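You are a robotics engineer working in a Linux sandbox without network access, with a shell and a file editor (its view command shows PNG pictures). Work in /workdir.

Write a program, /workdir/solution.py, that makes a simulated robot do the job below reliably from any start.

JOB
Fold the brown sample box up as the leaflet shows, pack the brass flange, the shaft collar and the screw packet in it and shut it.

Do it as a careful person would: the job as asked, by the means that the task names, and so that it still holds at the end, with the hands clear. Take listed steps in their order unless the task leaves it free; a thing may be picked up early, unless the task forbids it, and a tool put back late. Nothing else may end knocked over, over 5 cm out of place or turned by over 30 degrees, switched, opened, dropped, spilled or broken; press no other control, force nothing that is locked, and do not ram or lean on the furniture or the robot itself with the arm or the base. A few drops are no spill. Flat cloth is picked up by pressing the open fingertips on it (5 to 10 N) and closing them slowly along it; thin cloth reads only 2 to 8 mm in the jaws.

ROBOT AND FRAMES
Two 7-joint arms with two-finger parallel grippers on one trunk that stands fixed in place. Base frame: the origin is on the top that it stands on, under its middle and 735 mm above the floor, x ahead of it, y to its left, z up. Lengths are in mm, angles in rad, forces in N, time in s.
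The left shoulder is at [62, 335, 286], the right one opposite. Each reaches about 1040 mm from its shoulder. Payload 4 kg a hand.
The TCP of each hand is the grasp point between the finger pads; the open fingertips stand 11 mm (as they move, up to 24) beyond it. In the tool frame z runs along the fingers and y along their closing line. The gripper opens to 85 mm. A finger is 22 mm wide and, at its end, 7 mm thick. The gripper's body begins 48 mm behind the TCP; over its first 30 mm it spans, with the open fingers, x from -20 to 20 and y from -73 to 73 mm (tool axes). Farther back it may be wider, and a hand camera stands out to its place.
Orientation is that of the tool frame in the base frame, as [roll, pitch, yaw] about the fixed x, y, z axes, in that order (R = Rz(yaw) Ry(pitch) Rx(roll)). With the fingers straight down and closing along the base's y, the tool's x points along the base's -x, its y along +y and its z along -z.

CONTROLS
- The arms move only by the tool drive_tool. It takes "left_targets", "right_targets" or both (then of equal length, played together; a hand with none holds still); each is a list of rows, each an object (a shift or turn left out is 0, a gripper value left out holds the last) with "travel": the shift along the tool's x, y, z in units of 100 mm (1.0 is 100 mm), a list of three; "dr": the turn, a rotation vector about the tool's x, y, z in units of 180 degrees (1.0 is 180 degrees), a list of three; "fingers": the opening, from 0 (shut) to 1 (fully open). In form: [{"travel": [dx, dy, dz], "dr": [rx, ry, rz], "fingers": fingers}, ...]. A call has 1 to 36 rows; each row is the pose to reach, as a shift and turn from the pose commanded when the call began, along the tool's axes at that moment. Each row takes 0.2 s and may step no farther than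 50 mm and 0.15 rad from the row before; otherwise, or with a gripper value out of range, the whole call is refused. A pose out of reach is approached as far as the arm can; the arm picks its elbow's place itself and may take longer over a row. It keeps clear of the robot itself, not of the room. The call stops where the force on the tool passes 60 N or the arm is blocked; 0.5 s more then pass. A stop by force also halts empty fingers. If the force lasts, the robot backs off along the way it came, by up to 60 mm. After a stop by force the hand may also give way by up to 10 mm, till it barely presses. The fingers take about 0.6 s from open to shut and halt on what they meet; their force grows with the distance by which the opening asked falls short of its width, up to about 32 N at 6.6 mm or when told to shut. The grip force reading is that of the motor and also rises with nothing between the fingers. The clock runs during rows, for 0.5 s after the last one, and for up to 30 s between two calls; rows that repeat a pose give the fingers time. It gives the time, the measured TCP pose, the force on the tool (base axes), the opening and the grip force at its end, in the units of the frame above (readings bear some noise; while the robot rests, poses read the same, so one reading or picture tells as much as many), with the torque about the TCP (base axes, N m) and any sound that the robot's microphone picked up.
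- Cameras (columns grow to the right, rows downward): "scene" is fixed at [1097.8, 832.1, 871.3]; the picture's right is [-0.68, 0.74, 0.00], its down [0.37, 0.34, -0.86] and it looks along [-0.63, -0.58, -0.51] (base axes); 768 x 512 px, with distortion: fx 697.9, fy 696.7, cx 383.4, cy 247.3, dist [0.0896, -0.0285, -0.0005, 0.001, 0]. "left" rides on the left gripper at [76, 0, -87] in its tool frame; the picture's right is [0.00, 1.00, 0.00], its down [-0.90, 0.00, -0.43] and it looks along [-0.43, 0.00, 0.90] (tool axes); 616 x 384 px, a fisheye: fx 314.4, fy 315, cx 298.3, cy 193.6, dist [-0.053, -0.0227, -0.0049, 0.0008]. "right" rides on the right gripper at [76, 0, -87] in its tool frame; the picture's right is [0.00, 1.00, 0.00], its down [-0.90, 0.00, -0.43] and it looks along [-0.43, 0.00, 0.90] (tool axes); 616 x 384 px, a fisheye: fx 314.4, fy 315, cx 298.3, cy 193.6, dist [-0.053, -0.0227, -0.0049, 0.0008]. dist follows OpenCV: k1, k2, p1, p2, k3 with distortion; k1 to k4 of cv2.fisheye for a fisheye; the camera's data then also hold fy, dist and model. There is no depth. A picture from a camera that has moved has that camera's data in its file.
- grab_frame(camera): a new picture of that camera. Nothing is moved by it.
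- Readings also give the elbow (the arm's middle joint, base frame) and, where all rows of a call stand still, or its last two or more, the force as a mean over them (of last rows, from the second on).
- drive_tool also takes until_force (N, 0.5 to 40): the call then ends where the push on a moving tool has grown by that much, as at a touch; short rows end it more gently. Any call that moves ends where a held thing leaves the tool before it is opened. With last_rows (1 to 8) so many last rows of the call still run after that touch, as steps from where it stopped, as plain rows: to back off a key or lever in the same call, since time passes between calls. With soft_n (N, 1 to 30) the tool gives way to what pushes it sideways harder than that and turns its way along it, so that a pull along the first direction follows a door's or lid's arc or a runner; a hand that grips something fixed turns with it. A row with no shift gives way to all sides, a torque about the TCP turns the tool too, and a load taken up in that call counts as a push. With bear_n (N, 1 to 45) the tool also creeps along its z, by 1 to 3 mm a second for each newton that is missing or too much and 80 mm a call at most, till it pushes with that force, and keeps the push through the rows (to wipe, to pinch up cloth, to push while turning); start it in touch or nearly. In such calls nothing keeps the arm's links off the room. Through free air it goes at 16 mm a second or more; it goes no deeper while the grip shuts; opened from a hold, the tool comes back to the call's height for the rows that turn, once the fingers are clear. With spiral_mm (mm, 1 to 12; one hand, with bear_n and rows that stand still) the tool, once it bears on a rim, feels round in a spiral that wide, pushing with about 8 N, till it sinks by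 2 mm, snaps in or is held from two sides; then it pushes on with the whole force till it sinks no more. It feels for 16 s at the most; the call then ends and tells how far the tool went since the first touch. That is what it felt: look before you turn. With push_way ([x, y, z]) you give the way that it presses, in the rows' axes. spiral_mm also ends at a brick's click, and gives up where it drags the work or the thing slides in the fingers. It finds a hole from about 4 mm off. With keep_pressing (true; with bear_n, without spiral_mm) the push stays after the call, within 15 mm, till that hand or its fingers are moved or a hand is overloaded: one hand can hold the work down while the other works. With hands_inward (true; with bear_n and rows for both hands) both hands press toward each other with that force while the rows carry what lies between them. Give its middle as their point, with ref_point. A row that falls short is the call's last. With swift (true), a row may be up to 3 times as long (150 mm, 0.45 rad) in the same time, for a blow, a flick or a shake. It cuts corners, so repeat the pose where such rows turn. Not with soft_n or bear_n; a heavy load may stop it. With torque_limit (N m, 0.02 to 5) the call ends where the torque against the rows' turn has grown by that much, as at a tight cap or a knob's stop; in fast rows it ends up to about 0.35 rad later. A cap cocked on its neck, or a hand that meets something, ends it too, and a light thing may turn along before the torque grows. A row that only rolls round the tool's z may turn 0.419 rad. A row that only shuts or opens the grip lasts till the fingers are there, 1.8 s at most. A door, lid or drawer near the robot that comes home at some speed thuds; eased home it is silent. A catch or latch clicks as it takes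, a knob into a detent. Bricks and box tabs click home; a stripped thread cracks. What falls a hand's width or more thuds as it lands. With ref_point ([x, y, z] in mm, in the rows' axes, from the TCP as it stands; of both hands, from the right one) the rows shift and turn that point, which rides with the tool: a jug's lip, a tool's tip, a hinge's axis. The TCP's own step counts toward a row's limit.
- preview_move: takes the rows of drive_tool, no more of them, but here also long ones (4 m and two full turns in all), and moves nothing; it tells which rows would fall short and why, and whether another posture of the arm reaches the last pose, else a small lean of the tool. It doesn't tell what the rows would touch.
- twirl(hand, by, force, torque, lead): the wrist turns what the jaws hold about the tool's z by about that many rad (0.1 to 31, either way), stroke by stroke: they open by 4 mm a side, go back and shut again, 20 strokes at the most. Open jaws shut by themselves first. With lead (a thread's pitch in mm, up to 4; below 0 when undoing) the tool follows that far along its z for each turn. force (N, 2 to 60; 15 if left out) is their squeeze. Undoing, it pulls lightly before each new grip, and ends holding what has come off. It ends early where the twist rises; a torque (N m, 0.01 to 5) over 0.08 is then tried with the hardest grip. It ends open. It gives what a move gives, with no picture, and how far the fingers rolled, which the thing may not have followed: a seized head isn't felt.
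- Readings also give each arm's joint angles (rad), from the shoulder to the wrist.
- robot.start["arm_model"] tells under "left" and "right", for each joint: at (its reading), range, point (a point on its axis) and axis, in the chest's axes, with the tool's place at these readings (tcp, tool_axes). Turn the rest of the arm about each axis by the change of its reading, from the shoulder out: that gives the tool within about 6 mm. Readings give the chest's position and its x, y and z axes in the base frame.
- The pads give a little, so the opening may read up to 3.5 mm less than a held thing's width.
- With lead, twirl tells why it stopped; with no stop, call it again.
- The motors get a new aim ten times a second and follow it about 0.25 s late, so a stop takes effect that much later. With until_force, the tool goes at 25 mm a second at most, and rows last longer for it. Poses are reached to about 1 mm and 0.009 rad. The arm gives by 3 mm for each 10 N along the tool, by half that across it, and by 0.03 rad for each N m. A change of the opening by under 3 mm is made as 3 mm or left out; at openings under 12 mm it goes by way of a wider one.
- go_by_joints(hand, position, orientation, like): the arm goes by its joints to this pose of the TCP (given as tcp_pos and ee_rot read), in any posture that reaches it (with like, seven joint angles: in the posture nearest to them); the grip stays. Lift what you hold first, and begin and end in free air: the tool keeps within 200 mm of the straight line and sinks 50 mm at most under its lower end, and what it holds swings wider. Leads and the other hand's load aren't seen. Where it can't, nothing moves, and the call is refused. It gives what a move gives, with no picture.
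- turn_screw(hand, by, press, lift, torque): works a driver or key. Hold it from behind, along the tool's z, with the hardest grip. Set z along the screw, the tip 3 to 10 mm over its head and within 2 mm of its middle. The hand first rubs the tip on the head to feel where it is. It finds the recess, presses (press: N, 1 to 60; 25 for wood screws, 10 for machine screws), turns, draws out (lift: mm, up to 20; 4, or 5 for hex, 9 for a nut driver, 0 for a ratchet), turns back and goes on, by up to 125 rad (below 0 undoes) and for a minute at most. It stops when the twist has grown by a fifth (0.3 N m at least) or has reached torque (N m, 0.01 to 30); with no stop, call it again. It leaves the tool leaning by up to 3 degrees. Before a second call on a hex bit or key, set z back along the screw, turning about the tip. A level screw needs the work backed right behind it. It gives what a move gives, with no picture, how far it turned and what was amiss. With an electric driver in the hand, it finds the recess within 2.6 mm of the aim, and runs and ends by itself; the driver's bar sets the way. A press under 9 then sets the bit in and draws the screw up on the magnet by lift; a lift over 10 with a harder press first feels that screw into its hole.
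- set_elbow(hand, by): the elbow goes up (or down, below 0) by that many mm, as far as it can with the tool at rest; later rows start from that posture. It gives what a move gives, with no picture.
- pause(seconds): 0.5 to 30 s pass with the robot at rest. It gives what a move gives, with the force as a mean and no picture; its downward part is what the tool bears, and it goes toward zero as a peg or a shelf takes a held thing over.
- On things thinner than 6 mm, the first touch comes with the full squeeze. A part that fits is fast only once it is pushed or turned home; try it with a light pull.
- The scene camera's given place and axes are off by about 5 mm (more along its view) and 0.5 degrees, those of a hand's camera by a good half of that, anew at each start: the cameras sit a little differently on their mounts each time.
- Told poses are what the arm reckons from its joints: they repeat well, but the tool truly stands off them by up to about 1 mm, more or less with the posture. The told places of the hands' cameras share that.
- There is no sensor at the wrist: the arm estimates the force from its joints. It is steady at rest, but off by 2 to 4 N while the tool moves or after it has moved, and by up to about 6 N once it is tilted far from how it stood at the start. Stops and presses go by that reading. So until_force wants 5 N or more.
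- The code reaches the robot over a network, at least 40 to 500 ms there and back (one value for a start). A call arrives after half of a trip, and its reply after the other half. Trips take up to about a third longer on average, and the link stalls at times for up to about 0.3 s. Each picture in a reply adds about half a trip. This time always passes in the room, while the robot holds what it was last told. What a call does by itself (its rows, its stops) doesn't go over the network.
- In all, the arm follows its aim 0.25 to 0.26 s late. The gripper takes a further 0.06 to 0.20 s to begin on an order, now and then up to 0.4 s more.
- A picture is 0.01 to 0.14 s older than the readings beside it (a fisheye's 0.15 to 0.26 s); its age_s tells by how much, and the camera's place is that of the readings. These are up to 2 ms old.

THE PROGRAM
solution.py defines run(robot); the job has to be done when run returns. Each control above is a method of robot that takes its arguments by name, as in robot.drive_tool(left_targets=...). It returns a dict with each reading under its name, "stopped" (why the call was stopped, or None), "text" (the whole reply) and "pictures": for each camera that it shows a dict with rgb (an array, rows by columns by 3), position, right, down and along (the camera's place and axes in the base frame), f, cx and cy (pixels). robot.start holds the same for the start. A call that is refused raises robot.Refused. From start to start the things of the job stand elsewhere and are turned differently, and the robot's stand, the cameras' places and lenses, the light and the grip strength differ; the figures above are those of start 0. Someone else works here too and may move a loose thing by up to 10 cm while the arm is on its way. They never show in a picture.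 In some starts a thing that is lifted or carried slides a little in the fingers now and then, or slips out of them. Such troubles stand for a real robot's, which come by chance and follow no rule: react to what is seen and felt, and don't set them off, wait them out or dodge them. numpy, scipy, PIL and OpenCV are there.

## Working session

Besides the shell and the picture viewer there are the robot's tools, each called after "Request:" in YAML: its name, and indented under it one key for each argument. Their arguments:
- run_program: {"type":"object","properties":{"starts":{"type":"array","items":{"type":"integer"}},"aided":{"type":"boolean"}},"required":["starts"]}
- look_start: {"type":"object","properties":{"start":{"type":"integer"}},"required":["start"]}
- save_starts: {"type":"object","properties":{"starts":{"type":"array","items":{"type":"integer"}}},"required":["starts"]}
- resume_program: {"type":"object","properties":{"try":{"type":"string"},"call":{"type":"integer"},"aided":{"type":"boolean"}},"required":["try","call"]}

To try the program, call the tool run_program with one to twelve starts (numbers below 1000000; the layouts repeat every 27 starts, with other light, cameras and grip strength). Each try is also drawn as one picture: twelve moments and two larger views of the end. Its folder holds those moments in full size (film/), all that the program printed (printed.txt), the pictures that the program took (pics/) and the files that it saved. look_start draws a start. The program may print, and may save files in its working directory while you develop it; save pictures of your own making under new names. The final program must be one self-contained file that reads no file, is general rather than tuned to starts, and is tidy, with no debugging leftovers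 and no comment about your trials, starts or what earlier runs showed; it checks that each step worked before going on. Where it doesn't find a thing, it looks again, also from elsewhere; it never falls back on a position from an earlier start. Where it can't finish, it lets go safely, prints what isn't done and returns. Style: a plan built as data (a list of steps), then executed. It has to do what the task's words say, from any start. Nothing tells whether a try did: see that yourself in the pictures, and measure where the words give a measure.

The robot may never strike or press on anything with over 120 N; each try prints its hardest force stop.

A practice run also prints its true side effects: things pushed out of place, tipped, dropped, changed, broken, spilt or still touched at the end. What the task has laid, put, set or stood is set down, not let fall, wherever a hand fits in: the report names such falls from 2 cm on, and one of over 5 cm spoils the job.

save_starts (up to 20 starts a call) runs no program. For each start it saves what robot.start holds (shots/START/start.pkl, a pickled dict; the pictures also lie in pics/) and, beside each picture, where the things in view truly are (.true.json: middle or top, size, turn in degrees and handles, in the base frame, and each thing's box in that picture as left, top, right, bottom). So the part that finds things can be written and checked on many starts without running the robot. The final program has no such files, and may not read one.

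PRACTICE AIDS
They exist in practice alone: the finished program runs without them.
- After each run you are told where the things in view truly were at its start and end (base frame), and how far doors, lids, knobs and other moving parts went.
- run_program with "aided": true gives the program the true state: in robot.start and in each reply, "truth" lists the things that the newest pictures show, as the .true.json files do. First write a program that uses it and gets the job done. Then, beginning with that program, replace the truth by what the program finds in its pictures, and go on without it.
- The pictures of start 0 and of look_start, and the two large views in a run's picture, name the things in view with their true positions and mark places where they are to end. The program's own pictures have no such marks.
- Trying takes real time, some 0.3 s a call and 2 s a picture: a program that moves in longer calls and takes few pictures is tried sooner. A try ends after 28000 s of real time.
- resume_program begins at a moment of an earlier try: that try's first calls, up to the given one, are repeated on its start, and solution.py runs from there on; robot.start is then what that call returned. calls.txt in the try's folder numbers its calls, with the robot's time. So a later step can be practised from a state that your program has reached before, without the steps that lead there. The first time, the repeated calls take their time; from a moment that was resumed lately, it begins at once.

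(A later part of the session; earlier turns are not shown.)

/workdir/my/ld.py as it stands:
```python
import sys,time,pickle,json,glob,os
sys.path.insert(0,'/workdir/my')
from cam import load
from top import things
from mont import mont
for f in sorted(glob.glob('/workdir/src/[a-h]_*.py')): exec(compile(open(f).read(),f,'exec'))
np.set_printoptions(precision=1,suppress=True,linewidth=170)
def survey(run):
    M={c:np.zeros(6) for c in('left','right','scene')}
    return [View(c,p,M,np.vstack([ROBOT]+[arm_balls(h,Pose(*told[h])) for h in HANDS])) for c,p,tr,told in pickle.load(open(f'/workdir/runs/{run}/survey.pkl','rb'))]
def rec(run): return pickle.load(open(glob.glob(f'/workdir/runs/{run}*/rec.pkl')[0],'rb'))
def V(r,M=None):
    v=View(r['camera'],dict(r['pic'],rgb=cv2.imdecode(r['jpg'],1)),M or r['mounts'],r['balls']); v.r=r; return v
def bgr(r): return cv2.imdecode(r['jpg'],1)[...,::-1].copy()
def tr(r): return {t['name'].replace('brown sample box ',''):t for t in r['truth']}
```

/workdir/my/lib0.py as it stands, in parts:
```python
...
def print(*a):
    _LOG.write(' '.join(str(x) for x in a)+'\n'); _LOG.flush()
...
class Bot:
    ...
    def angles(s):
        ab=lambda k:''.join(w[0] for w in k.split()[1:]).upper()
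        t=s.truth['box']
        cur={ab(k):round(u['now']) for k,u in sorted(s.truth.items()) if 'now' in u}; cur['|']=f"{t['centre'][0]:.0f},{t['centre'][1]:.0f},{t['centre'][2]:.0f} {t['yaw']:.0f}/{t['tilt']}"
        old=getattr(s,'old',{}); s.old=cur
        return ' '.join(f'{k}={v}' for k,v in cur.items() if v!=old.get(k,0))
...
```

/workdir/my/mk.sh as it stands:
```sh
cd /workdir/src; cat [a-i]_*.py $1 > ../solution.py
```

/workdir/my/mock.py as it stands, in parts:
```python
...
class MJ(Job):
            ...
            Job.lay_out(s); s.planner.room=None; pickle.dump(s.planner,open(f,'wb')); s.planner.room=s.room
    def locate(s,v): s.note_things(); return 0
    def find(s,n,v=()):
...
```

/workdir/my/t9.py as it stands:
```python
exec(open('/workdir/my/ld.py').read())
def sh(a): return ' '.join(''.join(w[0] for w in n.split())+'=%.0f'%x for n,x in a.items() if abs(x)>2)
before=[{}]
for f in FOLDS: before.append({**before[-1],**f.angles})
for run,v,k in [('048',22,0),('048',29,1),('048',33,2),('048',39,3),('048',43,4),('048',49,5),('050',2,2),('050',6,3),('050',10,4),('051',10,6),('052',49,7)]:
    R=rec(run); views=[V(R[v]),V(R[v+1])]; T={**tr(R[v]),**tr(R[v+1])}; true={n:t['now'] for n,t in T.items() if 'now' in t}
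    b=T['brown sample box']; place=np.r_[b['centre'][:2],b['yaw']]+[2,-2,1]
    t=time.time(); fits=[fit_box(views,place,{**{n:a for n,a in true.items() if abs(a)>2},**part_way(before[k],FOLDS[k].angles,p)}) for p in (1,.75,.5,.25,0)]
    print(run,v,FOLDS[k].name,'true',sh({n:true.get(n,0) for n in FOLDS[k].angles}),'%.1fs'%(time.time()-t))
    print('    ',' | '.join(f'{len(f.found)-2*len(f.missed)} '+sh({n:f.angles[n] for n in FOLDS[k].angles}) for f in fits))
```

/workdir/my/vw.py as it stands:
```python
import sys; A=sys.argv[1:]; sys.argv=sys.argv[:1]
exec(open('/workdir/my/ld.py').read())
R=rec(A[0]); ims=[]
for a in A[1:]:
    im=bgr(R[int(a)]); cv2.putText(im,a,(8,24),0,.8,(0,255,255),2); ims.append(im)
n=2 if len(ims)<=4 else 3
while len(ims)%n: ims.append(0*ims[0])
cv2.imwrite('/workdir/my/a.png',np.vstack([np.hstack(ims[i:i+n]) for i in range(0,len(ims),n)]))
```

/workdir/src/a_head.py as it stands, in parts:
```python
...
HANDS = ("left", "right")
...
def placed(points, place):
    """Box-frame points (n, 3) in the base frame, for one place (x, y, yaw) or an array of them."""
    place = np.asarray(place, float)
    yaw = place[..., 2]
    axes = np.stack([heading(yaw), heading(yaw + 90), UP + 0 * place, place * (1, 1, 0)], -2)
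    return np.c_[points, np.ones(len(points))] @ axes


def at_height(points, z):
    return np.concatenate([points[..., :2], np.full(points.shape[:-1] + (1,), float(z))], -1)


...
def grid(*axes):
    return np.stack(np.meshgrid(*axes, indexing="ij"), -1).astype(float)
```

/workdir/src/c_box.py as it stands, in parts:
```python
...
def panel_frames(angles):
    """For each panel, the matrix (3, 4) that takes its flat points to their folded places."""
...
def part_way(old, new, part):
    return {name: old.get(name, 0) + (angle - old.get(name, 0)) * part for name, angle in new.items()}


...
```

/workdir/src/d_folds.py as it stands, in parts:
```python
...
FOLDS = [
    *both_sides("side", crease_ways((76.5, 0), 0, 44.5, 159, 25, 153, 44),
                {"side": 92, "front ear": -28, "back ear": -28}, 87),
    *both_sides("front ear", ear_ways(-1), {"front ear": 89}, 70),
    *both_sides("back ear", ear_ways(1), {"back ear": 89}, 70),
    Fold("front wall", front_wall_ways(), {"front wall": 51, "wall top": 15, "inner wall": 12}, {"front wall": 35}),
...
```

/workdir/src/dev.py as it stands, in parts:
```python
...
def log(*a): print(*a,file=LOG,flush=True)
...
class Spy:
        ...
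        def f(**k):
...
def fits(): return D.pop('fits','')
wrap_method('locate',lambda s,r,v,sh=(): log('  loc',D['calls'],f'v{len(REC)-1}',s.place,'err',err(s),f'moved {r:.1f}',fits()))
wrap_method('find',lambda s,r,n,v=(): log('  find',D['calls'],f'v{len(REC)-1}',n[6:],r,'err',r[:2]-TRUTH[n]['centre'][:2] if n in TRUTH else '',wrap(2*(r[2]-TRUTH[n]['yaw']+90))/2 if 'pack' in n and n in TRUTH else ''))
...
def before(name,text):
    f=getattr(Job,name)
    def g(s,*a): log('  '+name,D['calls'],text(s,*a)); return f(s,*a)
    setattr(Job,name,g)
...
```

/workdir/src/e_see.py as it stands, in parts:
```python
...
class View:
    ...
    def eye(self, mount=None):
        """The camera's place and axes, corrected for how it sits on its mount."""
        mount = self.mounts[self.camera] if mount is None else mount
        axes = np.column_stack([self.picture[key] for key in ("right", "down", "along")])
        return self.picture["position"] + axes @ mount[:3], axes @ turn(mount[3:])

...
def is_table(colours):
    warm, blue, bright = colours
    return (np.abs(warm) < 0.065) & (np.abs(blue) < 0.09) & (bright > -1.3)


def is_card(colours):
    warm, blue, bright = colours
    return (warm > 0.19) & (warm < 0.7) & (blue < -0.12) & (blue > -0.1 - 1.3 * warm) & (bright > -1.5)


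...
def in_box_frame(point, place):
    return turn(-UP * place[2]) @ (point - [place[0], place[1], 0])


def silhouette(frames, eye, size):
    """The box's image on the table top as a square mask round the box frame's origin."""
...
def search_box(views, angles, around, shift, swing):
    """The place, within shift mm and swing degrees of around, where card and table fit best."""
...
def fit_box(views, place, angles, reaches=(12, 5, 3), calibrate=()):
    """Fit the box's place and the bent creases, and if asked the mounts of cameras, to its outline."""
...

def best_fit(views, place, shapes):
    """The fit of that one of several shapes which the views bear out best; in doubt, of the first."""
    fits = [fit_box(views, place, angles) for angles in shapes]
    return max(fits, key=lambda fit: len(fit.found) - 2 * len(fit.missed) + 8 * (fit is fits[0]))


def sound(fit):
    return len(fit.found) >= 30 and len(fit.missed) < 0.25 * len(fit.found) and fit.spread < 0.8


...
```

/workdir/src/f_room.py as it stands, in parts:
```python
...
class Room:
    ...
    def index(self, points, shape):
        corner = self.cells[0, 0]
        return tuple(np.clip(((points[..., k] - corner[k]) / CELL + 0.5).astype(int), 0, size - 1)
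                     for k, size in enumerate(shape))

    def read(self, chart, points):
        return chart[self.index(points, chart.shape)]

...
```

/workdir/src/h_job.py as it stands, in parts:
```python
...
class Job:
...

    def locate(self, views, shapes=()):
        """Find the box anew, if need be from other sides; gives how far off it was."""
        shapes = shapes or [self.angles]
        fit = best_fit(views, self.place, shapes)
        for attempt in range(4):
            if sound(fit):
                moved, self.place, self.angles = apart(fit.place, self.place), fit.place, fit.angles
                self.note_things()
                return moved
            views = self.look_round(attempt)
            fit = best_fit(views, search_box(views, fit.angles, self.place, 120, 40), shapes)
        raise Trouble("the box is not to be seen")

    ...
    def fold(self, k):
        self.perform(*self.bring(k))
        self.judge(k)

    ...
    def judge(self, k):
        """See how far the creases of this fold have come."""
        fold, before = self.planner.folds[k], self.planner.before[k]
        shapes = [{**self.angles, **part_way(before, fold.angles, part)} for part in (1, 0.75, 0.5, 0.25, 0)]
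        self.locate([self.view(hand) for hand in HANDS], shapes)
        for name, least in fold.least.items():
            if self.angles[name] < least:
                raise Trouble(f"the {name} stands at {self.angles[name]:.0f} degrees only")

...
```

```bash
cd /workdir/src; python - <<'E'
s=open('e_see.py').read()
a=s.index("def best_fit("); b=s.index("def sound(fit):")
s=s[:a]+'''def search_shape(views, place, angles, old, new):
    """The angles, for creases that were to go from old to new, at which the box covers the most card."""
    size, seen = 1.6, []
    cells = at_height(grid(*[np.arange(-400, 400, size)] * 2), 0)
    for view in views:
        colours = view.colours(placed(cells.reshape(-1, 3), place).reshape(cells.shape))
        seen.append((in_box_frame(view.eye()[0], place), is_card(colours).astype(int) - is_table(colours)))

    def score(trial):
        frames = panel_frames({**angles, **trial})
        return (sum(evidence[silhouette(frames, eye, size) > 0].sum() for eye, evidence in seen)
                - sum(abs(trial[name] - new[name]) for name in new))

    best = max((part_way(old, new, part) for part in np.linspace(0, 1.1, 23)), key=score)
    for name in [*new] * min(2, len(new)):
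        best = max(({**best, name: best[name] + change} for change in range(-30, 31, 3)), key=score)
    return {**angles, **best}


def fit_fold(views, place, angles, old, new):
    """Like fit_box, for a box whose creases may be anywhere between old and new."""
    fit = fit_box(views, place, {**angles, **new})
    return fit_box(views, fit.place, search_shape(views, fit.place, angles, old, new)) if new else fit


'''+s[b:]
open('e_see.py','w').write(s)
s=open('h_job.py').read()
s=s.replace('''    def locate(self, views, shapes=()):''','''    def locate(self, views, old=None, new=None):''').replace('''        shapes = shapes or [self.angles]
        fit = best_fit(views, self.place, shapes)
''','''        fit = fit_fold(views, self.place, self.angles, old, new or {})
''').replace("fit = best_fit(views, search_box(views, fit.angles, self.place, 120, 40), shapes)","place = search_box(views, fit.angles, self.place, 120, 40)\n            fit = fit_fold(views, place, self.angles, old, new or {})")
a=s.index("        fold, before = self.planner.folds[k]"); b=s.index("        for name, least in")
s=s[:a]+'''        fold = self.planner.folds[k]
        self.locate([self.view(hand) for hand in HANDS], self.planner.before[k], fold.angles)
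'''+s[b:]
open('h_job.py','w').write(s)
s=open('dev.py').read()
s=s.replace("lambda s,r,v,sh=():","lambda s,r,v,*sh:")
open('dev.py','w').write(s)
E
cd ..; python - <<'E'
s=open('my/t9.py').read()
a=s.index("    t=time.time()")
s=s[:a]+'''    t=time.time(); f=fit_fold(views,place,{n:a for n,a in true.items() if abs(a)>2},before[k],FOLDS[k].angles)
    print(run,v,FOLDS[k].name,'true',sh({n:true.get(n,0) for n in FOLDS[k].angles}),'%.1fs'%(time.time()-t),'->',len(f.found),len(f.missed),sh({n:f.angles[n] for n in FOLDS[k].angles}))
'''
open('my/t9.py','w').write(s)
E
python my/t9.py
```

```text
048 22 right side true rs=85 rfe=-8 rbe=-8 0.5s -> 240 4 rs=84 rfe=-7 rbe=-7
048 29 left side true ls=92 lfe=-32 lbe=-32 0.7s -> 244 3 ls=93 lfe=-32 lbe=-33
048 33 right front ear true  0.6s -> 314 0 
048 39 left front ear true lfe=-8 0.4s -> 283 0 lfe=-8
048 43 right back ear true  0.5s -> 288 1 
048 49 left back ear true lbe=88 0.3s -> 230 3 lbe=89
050 2 right front ear true rfe=89 0.4s -> 335 1 rfe=89
050 6 left front ear true lfe=88 0.4s -> 291 0 lfe=90
050 10 right back ear true rbe=90 0.4s -> 328 0 rbe=92
051 10 front wall true fw=52 wt=4 iw=22 0.6s -> 270 1 fw=50 wt=15 iw=12
052 49 inner wall true fw=52 wt=10 iw=60 0.6s -> 413 1 fw=50 wt=40 iw=31
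```

```bash
cd /workdir/src; cat >> dev.py <<'E'
TRIES=2
E
cd ..; sh my/mk.sh dev.py; python -c "import ast;ast.parse(open('solution.py').read())"; rm -f /tmp/plan*.pkl; (timeout 500 python my/mock.py 24 0 1 3 > /tmp/m1.txt & timeout 500 python my/mock.py 5 9 20 13 > /tmp/m2.txt; wait); cat /tmp/m1.txt /tmp/m2.txt
```

```text
24: <fla r lean0 [ 240 -540]> <col r lean20 [ 240 -440]>5: <fla r lean10 [ 240 -540]> <pac l lean20 [240 500]> dragTraceback (most recent call last):
  File "/workdir/my/mock.py", line 45, in <module>
    try: getattr(j,f.__name__)(*a)
         ~~~~~~~~~~~~~~~~~~~~~^^^^
  File "/workdir/src/h_job.py", line 291, in fold
    self.judge(k)
    ~~~~~~~~~~^^^
  File "/workdir/src/h_job.py", line 319, in judge
    self.locate([self.view(hand) for hand in HANDS], self.planner.before[k], fold.angles)
    ~~~~~~~~~~~^^^^^^^^^^^^^^^^^^^^^^^^^^^^^^^^^^^^^^^^^^^^^^^^^^^^^^^^^^^^^^^^^^^^^^^^^^
TypeError: MJ.locate() takes 2 positional arguments but 4 were given
Traceback (most recent call last):
  File "/workdir/my/mock.py", line 45, in <module>
    try: getattr(j,f.__name__)(*a)
         ~~~~~~~~~~~~~~~~~~~~~^^^^
  File "/workdir/src/h_job.py", line 291, in fold
    self.judge(k)
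    ~~~~~~~~~~^^^
  File "/workdir/src/h_job.py", line 319, in judge
    self.locate([self.view(hand) for hand in HANDS], self.planner.before[k], fold.angles)
    ~~~~~~~~~~~^^^^^^^^^^^^^^^^^^^^^^^^^^^^^^^^^^^^^^^^^^^^^^^^^^^^^^^^^^^^^^^^^^^^^^^^^^
TypeError: MJ.locate() takes 2 positional arguments but 4 were given
```

```bash
cd /workdir; sed -i 's/def locate(s,v): s.note_things(); return 0/def locate(s,v,o=None,n={}): s.angles={**s.angles,**n}; s.note_things(); return 0/' my/mock.py; (timeout 500 python my/mock.py 24 0 1 3 > /tmp/m1.txt & timeout 500 python my/mock.py 5 9 20 13 > /tmp/m2.txt; wait); cat /tmp/m1.txt /tmp/m2.txt
```

```text
24: <fla r lean0 [ 240 -540]> <col r lean20 [ 240 -440]> slide [220 -20 110] slide [220 -20 170] <fla r lean0 box> <col r lean10 box> <pac r lean20 box> slide [ 180  -60 -140] | 238 1789 75 9s
0: <col r lean20 [ 240 -540]> <fla r lean30 [ 120 -540]> drag slide [ 220 -160 -180] slide [220 -20 170] <fla r lean10 box> <col r lean0 box> <pac l lean40 [240 120]> <pac l lean0 box> slide [ 180  -60 -140] | 260 2099 79 31s
1: <col r lean10 [ 240 -220]> <pac l lean20 [240 500]> drag slide [220 160   0] slide [220  20  10] <fla r lean30 box> <col r lean10 box> <pac l lean10 box> slide [180  60 -40] | 247 1891 77 21s
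3: <pac l lean20 [240 500]> <fla r lean10 [ 240 -540]> slide [220  20  70] slide [220  20  10] <fla r lean0 box> <col r lean30 box> <pac l lean10 box> slide [180  60 -40] | 237 1840 75 19s
5: <fla r lean10 [ 240 -540]> <pac l lean20 [240 500]> drag slide [220  20  70] slide [220  20  10] <fla r lean0 box> <col r lean30 box> <pac l lean10 box> slide [180  60 -40] | 243 1867 77 7s
9: <pac l lean30 [240 500]> <fla r lean10 [ 240 -220]> drag slide [200 100  70] slide [220  20  10] <fla r lean10 box> <col r lean20 box> <pac l lean10 box> slide [180  60 -40] | 244 1762 77 29s
20: <fla r lean10 [ 240 -540]> <col r lean20 [ 240 -440]> <pac l lean30 [200 240]> slide [220 -20 110] slide [220 -20 170] <fla r lean0 box> <col r lean10 box> <pac l lean20 box> slide [ 180  -60 -140] | 249 1851 77 23s
13: <pac l lean40 [240 500]> <fla r lean10 [ 240 -220]> slide [220 160   0] slide [220  20  10] <fla r lean10 box> <col r lean30 box> <pac l lean10 box> slide [180  60 -40] | 239 1790 75 19s
```

Request:
run_program:
  starts: [24,0,1,3,5,9]
  aided: true

```text
start 24: the program ran to its end; ended at 314 s after 130 calls; force stops 0; side effects: none; picture: runs/053_start24/film.png
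truly, at the start (base frame, mm): brown sample box middle [193.0, 45.0, 2.0], turned 78.0 degrees; brass flange middle [331.0, -127.0, 9.0], turned -163.0 degrees; brown sample box inside top [191.0, 46.0, 3.0], turned 78.0 degrees; shaft collar middle [108.0, -179.0, 9.0], turned -173.0 degrees; screw packet middle [186.0, 287.0, 9.0], turned -5.0 degrees; brown sample box right front ear middle [298.0, 124.0, 2.0], turned to -0.0 degrees (shut 90.0, open 0.0); brown sample box inner wall middle [325.0, 17.0, 2.0], turned to 0.0 degrees (shut 90.0, open 0.0); brown sample box left front ear middle [257.0, -70.0, 2.0], turned to -0.0 degrees (shut 90.0, open 0.0); brown sample box wall top middle [300.0, 22.0, 2.0], turned to -0.0 degrees (shut 90.0, open 0.0); brown sample box front wall middle [275.0, 28.0, 2.0], turned to -0.0 degrees (shut 90.0, open 0.0); brown sample box right side middle [213.0, 142.0, 2.0], turned to -0.0 degrees (shut 90.0, open 0.0); brown sample box left side middle [172.0, -52.0, 2.0], turned to -0.0 degrees (shut 90.0, open 0.0)
truly, at the end (base frame, mm): brown sample box middle [266.0, -87.0, 2.0], turned 167.0 degrees; brass flange middle [352.0, -440.0, 9.0], turned 167.0 degrees; brown sample box inside top [266.0, -88.0, 3.0], turned 167.0 degrees; shaft collar middle [301.0, -440.0, 9.0], turned 112.0 degrees; screw packet middle [186.0, 287.0, 9.0], turned -5.0 degrees; brown sample box right front ear middle [212.0, 15.0, 24.0], turned to 1.3 degrees (shut 90.0, open 0.0); brown sample box right side middle [192.0, -70.0, 24.0], turned to 89.7 degrees (shut 90.0, open 0.0); brown sample box left lid wing middle [316.0, -268.0, 2.0], turned to 0.1 degrees (shut 90.0, open 0.0); brown sample box front wall middle [285.0, -4.0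, 2.0], turned to 0.1 degrees (shut 90.0, open 0.0); brown sample box wall top middle [291.0, 21.0, 2.0], turned to -0.4 degrees (shut 90.0, open 0.0); brown sample box inner wall middle [297.0, 46.0, 2.0], turned to 0.5 degrees (shut 90.0, open 0.0); brown sample box right back ear middle [164.0, -147.0, 24.0], turned to -22.3 degrees (shut 90.0, open 0.0); brown sample box lid flap middle [214.0, -318.0, 2.0], turned to 0.0 degrees (shut 90.0, open 0.0); brown sample box left back ear middle [339.0, -182.0, 25.0], turned to -42.3 degrees (shut 90.0, open 0.0); brown sample box lid middle [230.0, -246.0, 2.0], turned to -0.0 degrees (shut 90.0, open 0.0); brown sample box left side middle [339.0, -103.0, 24.0], turned to 94.9 degrees (shut 90.0, open 0.0)
truly, parts that move: brown sample box right front ear turns from 90 (shut) to 0 (open) degrees: -0 at the start, -43.2 to 1.6 on the way, 1.3 at the end; brown sample box inner wall turns from 90 (shut) to 0 (open) degrees: 0 at the start, 0 to 0.5 on the way, 0.5 at the end; brown sample box left front ear turns from 90 (shut) to 0 (open) degrees: -0 at the start, -74.2 to 0.1 on the way, -42.1 at the end; brown sample box wall top turns from 90 (shut) to 0 (open) degrees: -0 at the start, -0.4 to -0 on the way, -0.4 at the end; brown sample box front wall turns from 90 (shut) to 0 (open) degrees: -0 at the start, -0 to 0.3 on the way, 0.1 at the end; brown sample box right side turns from 90 (shut) to 0 (open) degrees: -0 at the start, -0 to 150.1 on the way, 89.7 at the end; brown sample box left side turns from 90 (shut) to 0 (open) degrees: -0 at the start, -0 to 159.3 on the way, 94.9 at the end; brown sample box left back ear turns from 90 (shut) to 0 (open) degrees: 0 at the start, -74.2 to 0.2 on the way, -42.3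 at the end
Trying to fold the right front ear: the right front ear stands at 3 degrees only.
Trying to fold the right front ear: the brass flange is not rightly in the fingers.
Not done: fold the right front ear; fold the left front ear; fold the right back ear; fold the left back ear; fold the front wall; fold the inner wall; pack the brass flange; pack the shaft collar; pack the screw packet; fold the right lid wing; fold the left lid wing; fold the lid flap; fold the lid

start 0: the program ran to its end; ended at 427 s after 164 calls; force stops 0; side effects: sample collar on the floor; picture: runs/053_start0/film.png
truly, at the start (base frame, mm): brown sample box middle [169.0, -12.0, 2.0], turned 122.0 degrees; brass flange middle [93.0, -225.0, 9.0], turned 13.0 degrees; brown sample box inside top [168.0, -13.0, 3.0], turned 122.0 degrees; shaft collar middle [222.0, -222.0, 9.0], turned 97.0 degrees; screw packet middle [59.0, 241.0, 9.0], turned -3.0 degrees; brown sample box inner wall middle [284.0, 59.0, 2.0], turned to -0.0 degrees (shut 90.0, open 0.0); brown sample box left front ear middle [295.0, -51.0, 2.0], turned to -0.0 degrees (shut 90.0, open 0.0); brown sample box wall top middle [263.0, 46.0, 2.0], turned to -0.0 degrees (shut 90.0, open 0.0); brown sample box front wall middle [241.0, 32.0, 2.0], turned to -0.0 degrees (shut 90.0, open 0.0)
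truly, at the end (base frame, mm): brown sample box middle [269.0, -44.0, 9.0], turned 171.0 degrees; brass flange middle [259.0, -523.0, 9.0], turned -40.0 degrees; brown sample box inside top [270.0, -46.0, 10.0], turned 171.0 degrees; shaft collar middle [361.0, -251.0, -726.0], turned 72.0 degrees; screw packet middle [59.0, 241.0, 9.0], turned -3.0 degrees; brown sample box back wall middle [257.0, -128.0, 12.0], turned to 0.1 degrees (shut 90.0, open 0.0); brown sample box right back ear middle [165.0, -113.0, 19.0], turned to 0.1 degrees (shut 90.0, open 0.0); brown sample box right side middle [178.0, -30.0, 16.0], turned to -48.1 degrees (shut 90.0, open 0.0); brown sample box left side middle [348.0, -56.0, 11.0], turned to 89.7 degrees (shut 90.0, open 0.0); brown sample box lid middle [245.0, -206.0, 15.0], turned to 0.1 degrees (shut 90.0, open 0.0); brown sample box left back ear middle [350.0, -137.0, 10.0], turned to -34.7 degrees (shut 90.0, open 0.0); brown sample box right lid wing middle [160.0, -195.0, 38.0], turned to 0.0 degrees (shut 90.0, open 0.0); brown sample box front wall middle [282.0, 39.0, 5.0], turned to -0.1 degrees (shut 90.0, open 0.0); brown sample box left lid wing middle [329.0, -222.0, -7.0], turned to 0.2 degrees (shut 90.0, open 0.0); brown sample box right front ear middle [191.0, 56.0, 13.0], turned to 0.4 degrees (shut 90.0, open 0.0); brown sample box wall top middle [286.0, 64.0, 4.0], turned to -0.0 degrees (shut 90.0, open 0.0)
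truly, parts that move: brown sample box inner wall turns from 90 (shut) to 0 (open) degrees: -0 at the start, -0 to -0 on the way, -0 at the end; brown sample box left front ear turns from 90 (shut) to 0 (open) degrees: -0 at the start, -62.5 to 0.1 on the way, -34.7 at the end; brown sample box wall top turns from 90 (shut) to 0 (open) degrees: -0 at the start, -0 to -0 on the way, -0 at the end; brown sample box front wall turns from 90 (shut) to 0 (open) degrees: -0 at the start, -0.1 to 0.2 on the way, -0.1 at the end; brown sample box right front ear turns from 90 (shut) to 0 (open) degrees: -0 at the start, -0 to 0.4 on the way, 0.4 at the end; brown sample box right side turns from 90 (shut) to 0 (open) degrees: -0 at the start, -90.3 to 0.1 on the way, -48.1 at the end; brown sample box left side turns from 90 (shut) to 0 (open) degrees: -0 at the start, -0 to 155.6 on the way, 89.7 at the end; brown sample box left back ear turns from 90 (shut) to 0 (open) degrees: 0 at the start, -62.5 to 0.2 on the way, -34.7 at the end
Trying to fold the left side: the box is not to be seen.
Trying to fold the left side: the box is not to be seen.
Not done: fold the left side; fold the right front ear; fold the left front ear; fold the right back ear; fold the left back ear; fold the front wall; fold the inner wall; pack the brass flange; pack the shaft collar; pack the screw packet; fold the right lid wing; fold the left lid wing; fold the lid flap; fold the lid

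start 1: the program ran to its end; ended at 342 s after 145 calls; force stops 0; side effects: none; picture: runs/053_start1/film.png
truly, at the start (base frame, mm): brown sample box middle [155.0, 136.0, 2.0], turned 82.0 degrees; brass flange middle [124.0, -198.0, 9.0], turned 179.0 degrees; brown sample box inside top [153.0, 136.0, 3.0], turned 82.0 degrees; shaft collar middle [256.0, -75.0, 9.0], turned 169.0 degrees; screw packet middle [233.0, 341.0, 9.0], turned -77.0 degrees; brown sample box inner wall middle [289.0, 118.0, 2.0], turned to 0.0 degrees (shut 90.0, open 0.0); brown sample box left front ear middle [228.0, 26.0, 2.0], turned to -0.0 degrees (shut 90.0, open 0.0); brown sample box wall top middle [264.0, 121.0, 2.0], turned to -0.0 degrees (shut 90.0, open 0.0); brown sample box front wall middle [238.0, 125.0, 2.0], turned to -0.0 degrees (shut 90.0, open 0.0); brown sample box left side middle [142.0, 37.0, 2.0], turned to -0.0 degrees (shut 90.0, open 0.0); brown sample box right front ear middle [254.0, 222.0, 2.0], turned to -0.0 degrees (shut 90.0, open 0.0); brown sample box right side middle [168.0, 234.0, 2.0], turned to -0.0 degrees (shut 90.0, open 0.0)
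truly, at the end (base frame, mm): brown sample box middle [258.0, -59.0, 2.0], turned 162.0 degrees; brass flange middle [199.0, -398.0, 9.0], turned 105.0 degrees; brown sample box inside top [257.0, -60.0, 3.0], turned 162.0 degrees; screw packet middle [233.0, 341.0, 9.0], turned -77.0 degrees; brown sample box left side middle [328.0, -82.0, 24.0], turned to 95.7 degrees (shut 90.0, open 0.0); brown sample box right side middle [185.0, -34.0, 24.0], turned to 89.2 degrees (shut 90.0, open 0.0); brown sample box right back ear middle [146.0, -104.0, 24.0], turned to -36.5 degrees (shut 90.0, open 0.0); brown sample box left back ear middle [321.0, -160.0, 26.0], turned to -43.8 degrees (shut 90.0, open 0.0); brown sample box back wall middle [232.0, -139.0, 2.0], turned to 0.0 degrees (shut 90.0, open 0.0); brown sample box left front ear middle [372.0, -13.0, 26.0], turned to -43.7 degrees (shut 90.0, open 0.0); brown sample box lid middle [207.0, -214.0, 2.0], turned to -0.0 degrees (shut 90.0, open 0.0); brown sample box right front ear middle [194.0, 48.0, 24.0], turned to -36.4 degrees (shut 90.0, open 0.0); brown sample box front wall middle [284.0, 22.0, 2.0], turned to 0.3 degrees (shut 90.0, open 0.0); brown sample box right lid wing middle [122.0, -188.0, 2.0], turned to 0.1 degrees (shut 90.0, open 0.0); brown sample box left lid wing middle [290.0, -244.0, 2.0], turned to 0.0 degrees (shut 90.0, open 0.0); brown sample box wall top middle [292.0, 46.0, 2.0], turned to -0.3 degrees (shut 90.0, open 0.0)
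truly, parts that move: brown sample box inner wall turns from 90 (shut) to 0 (open) degrees: 0 at the start, -0.5 to 0 on the way, -0.4 at the end; brown sample box left front ear turns from 90 (shut) to 0 (open) degrees: -0 at the start, -76.5 to 0.1 on the way, -43.7 at the end; brown sample box wall top turns from 90 (shut) to 0 (open) degrees: -0 at the start, -0.4 to 0.1 on the way, -0.3 at the end; brown sample box front wall turns from 90 (shut) to 0 (open) degrees: -0 at the start, -0.1 to 0.5 on the way, 0.3 at the end; brown sample box left side turns from 90 (shut) to 0 (open) degrees: -0 at the start, -0 to 160 on the way, 95.7 at the end; brown sample box right front ear turns from 90 (shut) to 0 (open) degrees: -0 at the start, -65.2 to 0.1 on the way, -36.4 at the end; brown sample box right side turns from 90 (shut) to 0 (open) degrees: -0 at the start, -0 to 156.5 on the way, 89.2 at the end; brown sample box left back ear turns from 90 (shut) to 0 (open) degrees: 0 at the start, -76.4 to 0.2 on the way, -43.8 at the end
Trying to fold the left side: the left side stands at 80 degrees only.
Trying to fold the left side: the left side stands at 77 degrees only.
Not done: fold the left side; fold the right front ear; fold the left front ear; fold the right back ear; fold the left back ear; fold the front wall; fold the inner wall; pack the brass flange; pack the shaft collar; pack the screw packet; fold the right lid wing; fold the left lid wing; fold the lid flap; fold the lid

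start 3: the program ran to its end; ended at 317 s after 128 calls; force stops 0; side effects: none; picture: runs/053_start3/film.png
truly, at the start (base frame, mm): brown sample box middle [227.0, 26.0, 2.0], turned 111.0 degrees; brass flange middle [173.0, -150.0, 9.0], turned -31.0 degrees; brown sample box inside top [225.0, 25.0, 3.0], turned 111.0 degrees; shaft collar middle [159.0, -221.0, 9.0], turned -161.0 degrees; screw packet middle [236.0, 214.0, 9.0], turned -5.0 degrees; brown sample box inner wall middle [354.0, 74.0, 2.0], turned to -0.0 degrees (shut 90.0, open 0.0); brown sample box wall top middle [330.0, 65.0, 2.0], turned to -0.0 degrees (shut 90.0, open 0.0); brown sample box front wall middle [306.0, 56.0, 2.0], turned to -0.0 degrees (shut 90.0, open 0.0); brown sample box left front ear middle [343.0, -36.0, 2.0], turned to -0.0 degrees (shut 90.0, open 0.0); brown sample box right front ear middle [273.0, 149.0, 2.0], turned to -0.0 degrees (shut 90.0, open 0.0); brown sample box left side middle [262.0, -67.0, 2.0], turned to -0.0 degrees (shut 90.0, open 0.0); brown sample box right side middle [192.0, 119.0, 2.0], turned to -0.0 degrees (shut 90.0, open 0.0); brown sample box left back ear middle [184.0, -96.0, 2.0], turned to 0.0 degrees (shut 90.0, open 0.0); brown sample box back wall middle [148.0, -4.0, 2.0], turned to -0.0 degrees (shut 90.0, open 0.0)
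truly, at the end (base frame, mm): brown sample box middle [258.0, 62.0, 2.0], turned 19.0 degrees; brass flange middle [279.0, -180.0, 9.0], turned -91.0 degrees; brown sample box inside top [258.0, 63.0, 3.0], turned 19.0 degrees; shaft collar middle [159.0, -221.0, 9.0], turned -161.0 degrees; screw packet middle [299.0, 462.0, 9.0], turned -60.0 degrees; brown sample box right side middle [329.0, 85.0, 24.0], turned to 95.4 degrees (shut 90.0, open 0.0); brown sample box left side middle [186.0, 37.0, 24.0], turned to 89.8 degrees (shut 90.0, open 0.0); brown sample box left back ear middle [150.0, 111.0, 24.0], turned to -24.1 degrees (shut 90.0, open 0.0); brown sample box right back ear middle [321.0, 164.0, 25.0], turned to -42.7 degrees (shut 90.0, open 0.0); brown sample box right front ear middle [373.0, 16.0, 26.0], turned to -42.7 degrees (shut 90.0, open 0.0); brown sample box back wall middle [232.0, 141.0, 2.0], turned to 0.0 degrees (shut 90.0, open 0.0); brown sample box lid middle [206.0, 216.0, 2.0], turned to -0.0 degrees (shut 90.0, open 0.0); brown sample box left front ear middle [202.0, -46.0, 24.0], turned to -24.1 degrees (shut 90.0, open 0.0); brown sample box front wall middle [285.0, -18.0, 2.0], turned to 0.1 degrees (shut 90.0, open 0.0); brown sample box left lid wing middle [122.0, 191.0, 2.0], turned to 0.0 degrees (shut 90.0, open 0.0); brown sample box wall top middle [294.0, -43.0, 2.0], turned to -0.0 degrees (shut 90.0, open 0.0)
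truly, parts that move: brown sample box inner wall turns from 90 (shut) to 0 (open) degrees: -0 at the start, -0 to -0 on the way, -0 at the end; brown sample box wall top turns from 90 (shut) to 0 (open) degrees: -0 at the start, -0 to -0 on the way, -0 at the end; brown sample box front wall turns from 90 (shut) to 0 (open) degrees: -0 at the start, -0 to 0.5 on the way, 0.1 at the end; brown sample box left front ear turns from 90 (shut) to 0 (open) degrees: -0 at the start, -46 to 0.1 on the way, -24.1 at the end; brown sample box right front ear turns from 90 (shut) to 0 (open) degrees: -0 at the start, -74.8 to 0.3 on the way, -42.7 at the end; brown sample box left side turns from 90 (shut) to 0 (open) degrees: -0 at the start, -0 to 150.8 on the way, 89.8 at the end; brown sample box right side turns from 90 (shut) to 0 (open) degrees: -0 at the start, -0 to 159.5 on the way, 95.4 at the end; brown sample box left back ear turns from 90 (shut) to 0 (open) degrees: 0 at the start, -46 to 0 on the way, -24.1 at the end
Trying to fold the left side: the right side stands at 79 degrees only.
Trying to fold the left side: the right side stands at 78 degrees only.
Not done: fold the left side; fold the right front ear; fold the left front ear; fold the right back ear; fold the left back ear; fold the front wall; fold the inner wall; pack the brass flange; pack the shaft collar; pack the screw packet; fold the right lid wing; fold the left lid wing; fold the lid flap; fold the lid

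start 5: the program ran to its end; ended at 345 s after 144 calls; force stops 0; side effects: brass flange was let fall 3 cm into its place; picture: runs/053_start5/film.png
truly, at the start (base frame, mm): brown sample box middle [138.0, -71.0, 2.0], turned 105.0 degrees; brass flange middle [256.0, -202.0, 9.0], turned -86.0 degrees; brown sample box inside top [137.0, -72.0, 3.0], turned 105.0 degrees; shaft collar middle [173.0, -244.0, 9.0], turned 64.0 degrees; screw packet middle [225.0, 199.0, 9.0], turned -160.0 degrees; brown sample box inner wall middle [269.0, -36.0, 2.0], turned to 0.0 degrees (shut 90.0, open 0.0); brown sample box wall top middle [245.0, -43.0, 2.0], turned to -0.0 degrees (shut 90.0, open 0.0); brown sample box left front ear middle [248.0, -144.0, 2.0], turned to -0.0 degrees (shut 90.0, open 0.0); brown sample box front wall middle [220.0, -49.0, 2.0], turned to -0.0 degrees (shut 90.0, open 0.0)
truly, at the end (base frame, mm): brown sample box middle [270.0, -64.0, 2.0], turned 165.0 degrees; brass flange middle [344.0, -292.0, 9.0], turned -105.0 degrees; brown sample box inside top [269.0, -65.0, 3.0], turned 165.0 degrees; shaft collar middle [300.0, -440.0, 9.0], turned 78.0 degrees; screw packet middle [225.0, 199.0, 9.0], turned -160.0 degrees; brown sample box right front ear middle [218.0, 39.0, 24.0], turned to 2.2 degrees (shut 90.0, open 0.0); brown sample box right side middle [195.0, -44.0, 24.0], turned to 88.2 degrees (shut 90.0, open 0.0); brown sample box front wall middle [291.0, 18.0, 2.0], turned to 0.1 degrees (shut 90.0, open 0.0); brown sample box left lid wing middle [313.0, -247.0, 2.0], turned to 0.1 degrees (shut 90.0, open 0.0); brown sample box lid flap middle [209.0, -294.0, 2.0], turned to 0.0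 degrees (shut 90.0, open 0.0); brown sample box wall top middle [298.0, 43.0, 2.0], turned to -0.4 degrees (shut 90.0, open 0.0); brown sample box inner wall middle [304.0, 67.0, 2.0], turned to 0.5 degrees (shut 90.0, open 0.0); brown sample box lid middle [228.0, -222.0, 2.0], turned to -0.1 degrees (shut 90.0, open 0.0); brown sample box right back ear middle [167.0, -122.0, 24.0], turned to -16.0 degrees (shut 90.0, open 0.0); brown sample box left side middle [344.0, -83.0, 24.0], turned to 89.6 degrees (shut 90.0, open 0.0); brown sample box left front ear middle [377.0, -6.0, 24.0], turned to -26.5 degrees (shut 90.0, open 0.0)
truly, parts that move: brown sample box inner wall turns from 90 (shut) to 0 (open) degrees: 0 at the start, 0 to 0.5 on the way, 0.5 at the end; brown sample box wall top turns from 90 (shut) to 0 (open) degrees: -0 at the start, -0.4 to 0.2 on the way, -0.4 at the end; brown sample box left front ear turns from 90 (shut) to 0 (open) degrees: -0 at the start, -49.7 to 0.3 on the way, -26.5 at the end; brown sample box front wall turns from 90 (shut) to 0 (open) degrees: -0 at the start, -0 to 0.1 on the way, 0.1 at the end; brown sample box right front ear turns from 90 (shut) to 0 (open) degrees: -0 at the start, -32.5 to 2.2 on the way, 2.2 at the end; brown sample box right side turns from 90 (shut) to 0 (open) degrees: -0 at the start, -0 to 147.6 on the way, 88.2 at the end; brown sample box left side turns from 90 (shut) to 0 (open) degrees: -0 at the start, -0 to 151.8 on the way, 89.6 at the end; brown sample box left back ear turns from 90 (shut) to 0 (open) degrees: 0 at the start, -49.7 to 0 on the way, -26.5 at the end
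Trying to fold the right side: the right hand was stopped: stopped in row 5 (right hand): the held thing left the tool; the commanded pose is now the measured one.
Trying to fold the right front ear: the right front ear stands at 10 degrees only.
Trying to fold the right front ear: the brass flange has been moved.
Not done: fold the right front ear; fold the left front ear; fold the right back ear; fold the left back ear; fold the front wall; fold the inner wall; pack the brass flange; pack the shaft collar; pack the screw packet; fold the right lid wing; fold the left lid wing; fold the lid flap; fold the lid

start 9: the program ran to its end; ended at 377 s after 143 calls; force stops 0; side effects: none; picture: runs/053_start9/film.png
truly, at the start (base frame, mm): brown sample box middle [155.0, 114.0, 2.0], turned 99.0 degrees; brass flange middle [104.0, -68.0, 9.0], turned -118.0 degrees; brown sample box inside top [154.0, 113.0, 3.0], turned 99.0 degrees; shaft collar middle [92.0, -152.0, 9.0], turned 25.0 degrees; screw packet middle [243.0, 309.0, 9.0], turned -20.0 degrees; brown sample box left front ear middle [257.0, 30.0, 2.0], turned to -0.0 degrees (shut 90.0, open 0.0); brown sample box inner wall middle [289.0, 136.0, 2.0], turned to -0.0 degrees (shut 90.0, open 0.0); brown sample box wall top middle [264.0, 132.0, 2.0], turned to -0.0 degrees (shut 90.0, open 0.0); brown sample box left side middle [172.0, 16.0, 2.0], turned to -0.0 degrees (shut 90.0, open 0.0); brown sample box front wall middle [238.0, 128.0, 2.0], turned to -0.0 degrees (shut 90.0, open 0.0); brown sample box left back ear middle [89.0, 2.0, 2.0], turned to 0.0 degrees (shut 90.0, open 0.0); brown sample box right front ear middle [225.0, 226.0, 2.0], turned to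 -0.0 degrees (shut 90.0, open 0.0); brown sample box back wall middle [72.0, 100.0, 2.0], turned to -0.0 degrees (shut 90.0, open 0.0); brown sample box right side middle [139.0, 212.0, 2.0], turned to -0.0 degrees (shut 90.0, open 0.0)
truly, at the end (base frame, mm): brown sample box middle [259.0, 62.0, 2.0], turned 18.0 degrees; brass flange middle [218.0, -180.0, 9.0], turned -88.0 degrees; brown sample box inside top [258.0, 64.0, 3.0], turned 18.0 degrees; shaft collar middle [92.0, -152.0, 9.0], turned 25.0 degrees; screw packet middle [261.0, 517.0, 9.0], turned 90.0 degrees; brown sample box right side middle [329.0, 86.0, 24.0], turned to 95.3 degrees (shut 90.0, open 0.0); brown sample box left side middle [186.0, 38.0, 24.0], turned to 89.7 degrees (shut 90.0, open 0.0); brown sample box left back ear middle [151.0, 112.0, 24.0], turned to -22.9 degrees (shut 90.0, open 0.0); brown sample box right back ear middle [321.0, 164.0, 25.0], turned to -42.5 degrees (shut 90.0, open 0.0); brown sample box back wall middle [232.0, 142.0, 2.0], turned to 0.0 degrees (shut 90.0, open 0.0); brown sample box right front ear middle [372.0, 17.0, 26.0], turned to -42.5 degrees (shut 90.0, open 0.0); brown sample box lid middle [207.0, 217.0, 2.0], turned to -0.0 degrees (shut 90.0, open 0.0); brown sample box left front ear middle [202.0, -46.0, 24.0], turned to -22.9 degrees (shut 90.0, open 0.0); brown sample box front wall middle [285.0, -18.0, 2.0], turned to 0.0 degrees (shut 90.0, open 0.0); brown sample box left lid wing middle [122.0, 192.0, 2.0], turned to 0.1 degrees (shut 90.0, open 0.0); brown sample box wall top middle [293.0, -42.0, 2.0], turned to -0.0 degrees (shut 90.0, open 0.0)
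truly, parts that move: brown sample box left front ear turns from 90 (shut) to 0 (open) degrees: -0 at the start, -44.6 to 0.1 on the way, -22.9 at the end; brown sample box inner wall turns from 90 (shut) to 0 (open) degrees: -0 at the start, -0 to -0 on the way, -0 at the end; brown sample box wall top turns from 90 (shut) to 0 (open) degrees: -0 at the start, -0 to -0 on the way, -0 at the end; brown sample box left side turns from 90 (shut) to 0 (open) degrees: -0 at the start, -0 to 150.5 on the way, 89.7 at the end; brown sample box front wall turns from 90 (shut) to 0 (open) degrees: -0 at the start, -0 to 0.1 on the way, 0 at the end; brown sample box left back ear turns from 90 (shut) to 0 (open) degrees: 0 at the start, -44.5 to 0.3 on the way, -22.9 at the end; brown sample box right front ear turns from 90 (shut) to 0 (open) degrees: -0 at the start, -74.5 to 0.1 on the way, -42.5 at the end; brown sample box back wall turns from 90 (shut) to 0 (open) degrees: -0 at the start, -0.1 to 0.4 on the way, 0 at the end
Trying to fold the left side: the right side stands at 76 degrees only.
Trying to fold the left side: the right side stands at 77 degrees only.
Not done: fold the left side; fold the right front ear; fold the left front ear; fold the right back ear; fold the left back ear; fold the front wall; fold the inner wall; pack the brass flange; pack the shaft collar; pack the screw packet; fold the right lid wing; fold the left lid wing; fold the lid flap; fold the lid
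```

```bash
cd /workdir; cat > my/sum.sh <<'E'
for d in /workdir/runs/$1_*; do echo "=== $(basename $d)"; grep -v -E "^  (loc|find|cal|survey|way|mine)|^(unfold|find the|check the|choose)|JOINTS" $d/log.txt | sed -e "s/[{}',]//g; s/: /=/g; s/  */ /g; s/real=[0-9]*//; s/^fold the //" | cut -c1-${2:-130}; done
E
sh my/sum.sh 053 | awk '/^ true/{printf "%s\n",$0;next} /^ /{print;next} {printf "\n%s",$0}' | grep -v '^$' | head -230
```

```text
=== 053_start0 go_by_joints left [-0.62 0.11 -0.01 1.7 -0.0 1.33 -0.6]
 go_by_joints right [-0.58 0.12 0.04 1.7 -0.0 1.34 -0.61]
right side [call 30 t=63 ] transfer 30 flange right lean 30 w 28 [ 96. -222. 75.] -> [ 260. -520. 30.]
 drag 43 -> [200. -20. 120.]
 true lfe=-34 ls=93 lbe=-34 
left side [call 69 t=175 ] slide 69 right -76 n=5 -> [260. -40. 160.]
 HEARD 76 heard=thud
 true lfe=-34 rs=-48 ls=89 lbe=-34 
 TROUBLE 129 the box is not to be seen
left side [call 131 t=340 ] TROUBLE 164 the box is not to be seen
=== 053_start1 go_by_joints right [-0.54 0.11 0.08 1.7 -0.01 1.34 -0.6]
 go_by_joints left [-0.63 0.11 -0.01 1.7 0.0 1.33 -0.61]
right side [call 31 t=62 ] transfer 31 collar right lean 0 w 40 [260. -76. 0.] -> [ 300. -440. 0.]
 transfer 46 flange right lean 30 w 28 [ 130. -200. 45.] -> [ 200. -400. 330.]
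 drag 60 -> [220. 140. 80.]
 true rfe=-36 rs=93 rbe=-36 
left side [call 87 t=198 ] slide 87 right 76 n=13 -> [260. -60. 160.]
 true rfe=-36 lfe=-43 rs=89 ls=95 rbe=-36 lbe=-43 
 TROUBLE 121 the left side stands at 80 degrees only
left side [call 125 t=290 ] true rfe=-36 lfe=-43 rs=89 ls=95 rbe=-36 lbe=-43 
 TROUBLE 141 the left side stands at 77 degrees only
=== 053_start24
right side [call 30 t=65 ] transfer 30 flange right lean 0 w 28 [ 330. -128. 30.] -> [ 340. -340. 0.]
 transfer 43 collar right lean 20 w 40 [ 106. -182. 75.] -> [ 300. -440. 0.]
 true rfe=-22 rs=89 rbe=-22 
left side [call 72 t=183 ] slide 72 right 76 n=9 -> [260. -60. 160.]
 true rfe=-22 rs=89 rbe=-22 lfe=-42 ls=95 lbe=-42 
right front ear [call 105 t=274 ] true rs=89 rbe=-22 lfe=-42 ls=94 lbe=-42 
 TROUBLE 119 the right front ear stands at 3 degrees only
right front ear [call 123 t=304 ] transfer 123 flange right lean 0 w 28 [ 340. -340. 0.] -> [120. -40. 0.]
 TROUBLE 128 the brass flange is not rightly in the fingers
=== 053_start3
right side [call 30 t=62 ] transfer 30 packet left lean 10 w 36 [236.6 215.1 264.8] -> [300. 460. 210.]
 transfer 45 flange right lean 10 w 28 [ 172. -148. 60.] -> [ 280. -180. 0.]
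 true lfe=-24 ls=90 lbe=-24 
left side [call 75 t=180 ] slide 75 left -76 n=10 -> [260. 60. 20.]
 true rfe=-42 rs=95 lfe=-24 ls=89 rbe=-42 lbe=-24 
 TROUBLE 105 the right side stands at 79 degrees only
left side [call 109 t=267 ] true rfe=-42 rs=95 lfe=-24 ls=89 rbe=-42 lbe=-24 
 TROUBLE 124 the right side stands at 78 degrees only
=== 053_start5 go_by_joints left [-0.54 0.11 0.09 1.7 -0.01 1.33 -0.59]
 go_by_joints right [-0.59 0.11 0.03 1.7 -0.0 1.33 -0.6]
right side [call 29 t=65 ] transfer 29 flange right lean 10 w 28 [ 260. -202. 30.] -> [ 300. -440. 0.]
 STOP 37 drive_tool stopped in row 5 (right hand)=the held thing left the tool; the commanded pose is now the
 TROUBLE 37 the right hand was stopped=stopped in row 5 (right hand)=the held thing left the tool; t
right side [call 39 t=106 ] transfer 39 collar right lean 30 w 40 [ 176. -246. 45.] -> [ 300. -440. 60.]
 drag 51 -> [160. -80. 110.]
 drag 62 -> [180. -60. 100.]
 true lfe=-26 ls=90 lbe=-26 
left side [call 88 t=217 ] slide 88 left -76 n=7 -> [260. -40. 160.]
 true rfe=-16 rs=88 lfe=-26 ls=89 lbe=-26 rbe=-16 
right front ear [call 121 t=302 ] true rfe=2 rs=88 lfe=-26 ls=89 lbe=-26 rbe=-16 
 TROUBLE 136 the right front ear stands at 10 degrees only
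right front ear [call 140 t=339 ] transfer 140 flange right lean 10 w 28 [ 284. -332.6 0. ] -> [ 280. -540. 0.]
 TROUBLE 142 the brass flange has been moved
=== 053_start9 go_by_joints right [-0.61 0.11 0.0 1.7 -0.0 1.33 -0.61]
 go_by_joints left [-0.59 0.11 0.03 1.7 -0.0 1.33 -0.61]
right side [call 31 t=70 ] transfer 31 packet left lean 20 w 36 [244.5 314.7 250.7] -> [260. 520. 0.]
 transfer 45 flange right lean 10 w 28 [110. -68. 0.] -> [ 220. -180. 30.]
 drag 58 -> [200. 80. 100.]
 true lfe=-23 ls=89 lbe=-23 
left side [call 85 t=215 ] slide 85 right -76 n=9 -> [260. 60. 20.]
 true rfe=-42 lfe=-23 rs=95 ls=89 rbe=-42 lbe=-23 
 TROUBLE 120 the right side stands at 76 degrees only
left side [call 124 t=322 ] true rfe=-42 lfe=-22 rs=95 ls=89 rbe=-42 lbe=-22 
 TROUBLE 139 the right side stands at 77 degrees only
```

```bash
cd /workdir; sed -n 4,22p runs/053_start0/log.txt | cut -c1-150; grep -A7 "right front ear" runs/053_start24/log.txt | cut -c1-150 | head -16; python my/vw.py 053_start0 12 13 14 15 16 17
```

```text
find the blank and the items [call 9 t=24 real=13]
  find 17 v3 flange [  96. -222.    0.] err [3. 3.] 
  find 17 v3 collar [ 54. 248.   0.] err [-168.  470.] 
  find 17 v3 packet [ 64.  248.8  85.9] err [5.  7.8] -1.0856170654296875
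  survey [167.5  -7.3 121.5] err [-1.5  4.7 -0.5]  181/68/0.42
check the cameras [call 17 t=36 real=26]
  cal [169.2 -12.3 122. ] err [ 0.2 -0.3  0. ]  192/112/0.25 68/0/1.04 79/2/0.67 130/1/0.43 0/43/100.00 812/41/0.30 [3.46, -0.72, 4.26, 0.03, 0.28, -0
choose where to fold [call 30 t=63 real=49]
fold the right side [call 30 t=63 real=112]
  transfer 30 flange right lean 30 w 28 [  96. -222.   75.] -> [ 260. -520.   30.]
  find 33 v8 flange [  92. -224.    0.] err [-1.  1.] 
  find 43 v9 flange [ 257.5 -524.3    0. ] err [-1.5 -1.3] 
  drag 43 -> [200. -20. 120.]
  loc 54 v11 [201.7 -19.4 121.2] err [-0.3  0.6  0.2] moved 2.4  334/0/0.18
  way 54 1 right margin 19
  loc 58 v13 [202.6 -19.8 120.9] err [ 0.6  0.2 -0.1] moved 1.2  167/0/0.26
  loc 69 v15 [201.5 -20.1 120.5] err [ 0.5 -0.1  0.5] moved 1.5  198/8/0.25 197/2/0.25
  true {'lfe': -34, 'ls': 93, 'lbe': -34} 
  mine {'ls': 92, 'lfe': -36, 'lbe': -34} fmax 30
fold the right front ear [call 105 t=274 real=292]
  way 105 5 left margin 35
  loc 110 v24 [256.7 -60.7 162.5] err [-0.3  0.3  0.5] moved 0.5  261/2/0.19
  loc 119 v26 [266.2 -86.2 167.2] err [0.2 0.8 0.2] moved 29.6  275/5/0.29 297/0/0.20
  true {'rs': 89, 'rbe': -22, 'lfe': -42, 'ls': 94, 'lbe': -42} 
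  mine {'rs': 89, 'rfe': 2, 'rbe': -23, 'ls': 95, 'lfe': -42, 'lbe': -43} fmax 31
  TROUBLE 119 the right front ear stands at 3 degrees only
fold the right front ear [call 123 t=304 real=320]
  transfer 123 flange right lean 0 w 28 [ 340. -340.    0.] -> [120. -40.   0.]
  find 125 v27 flange [ 340. -338.    0.] err [0. 2.] 
  TROUBLE 128 the brass flange is not rightly in the fingers
```

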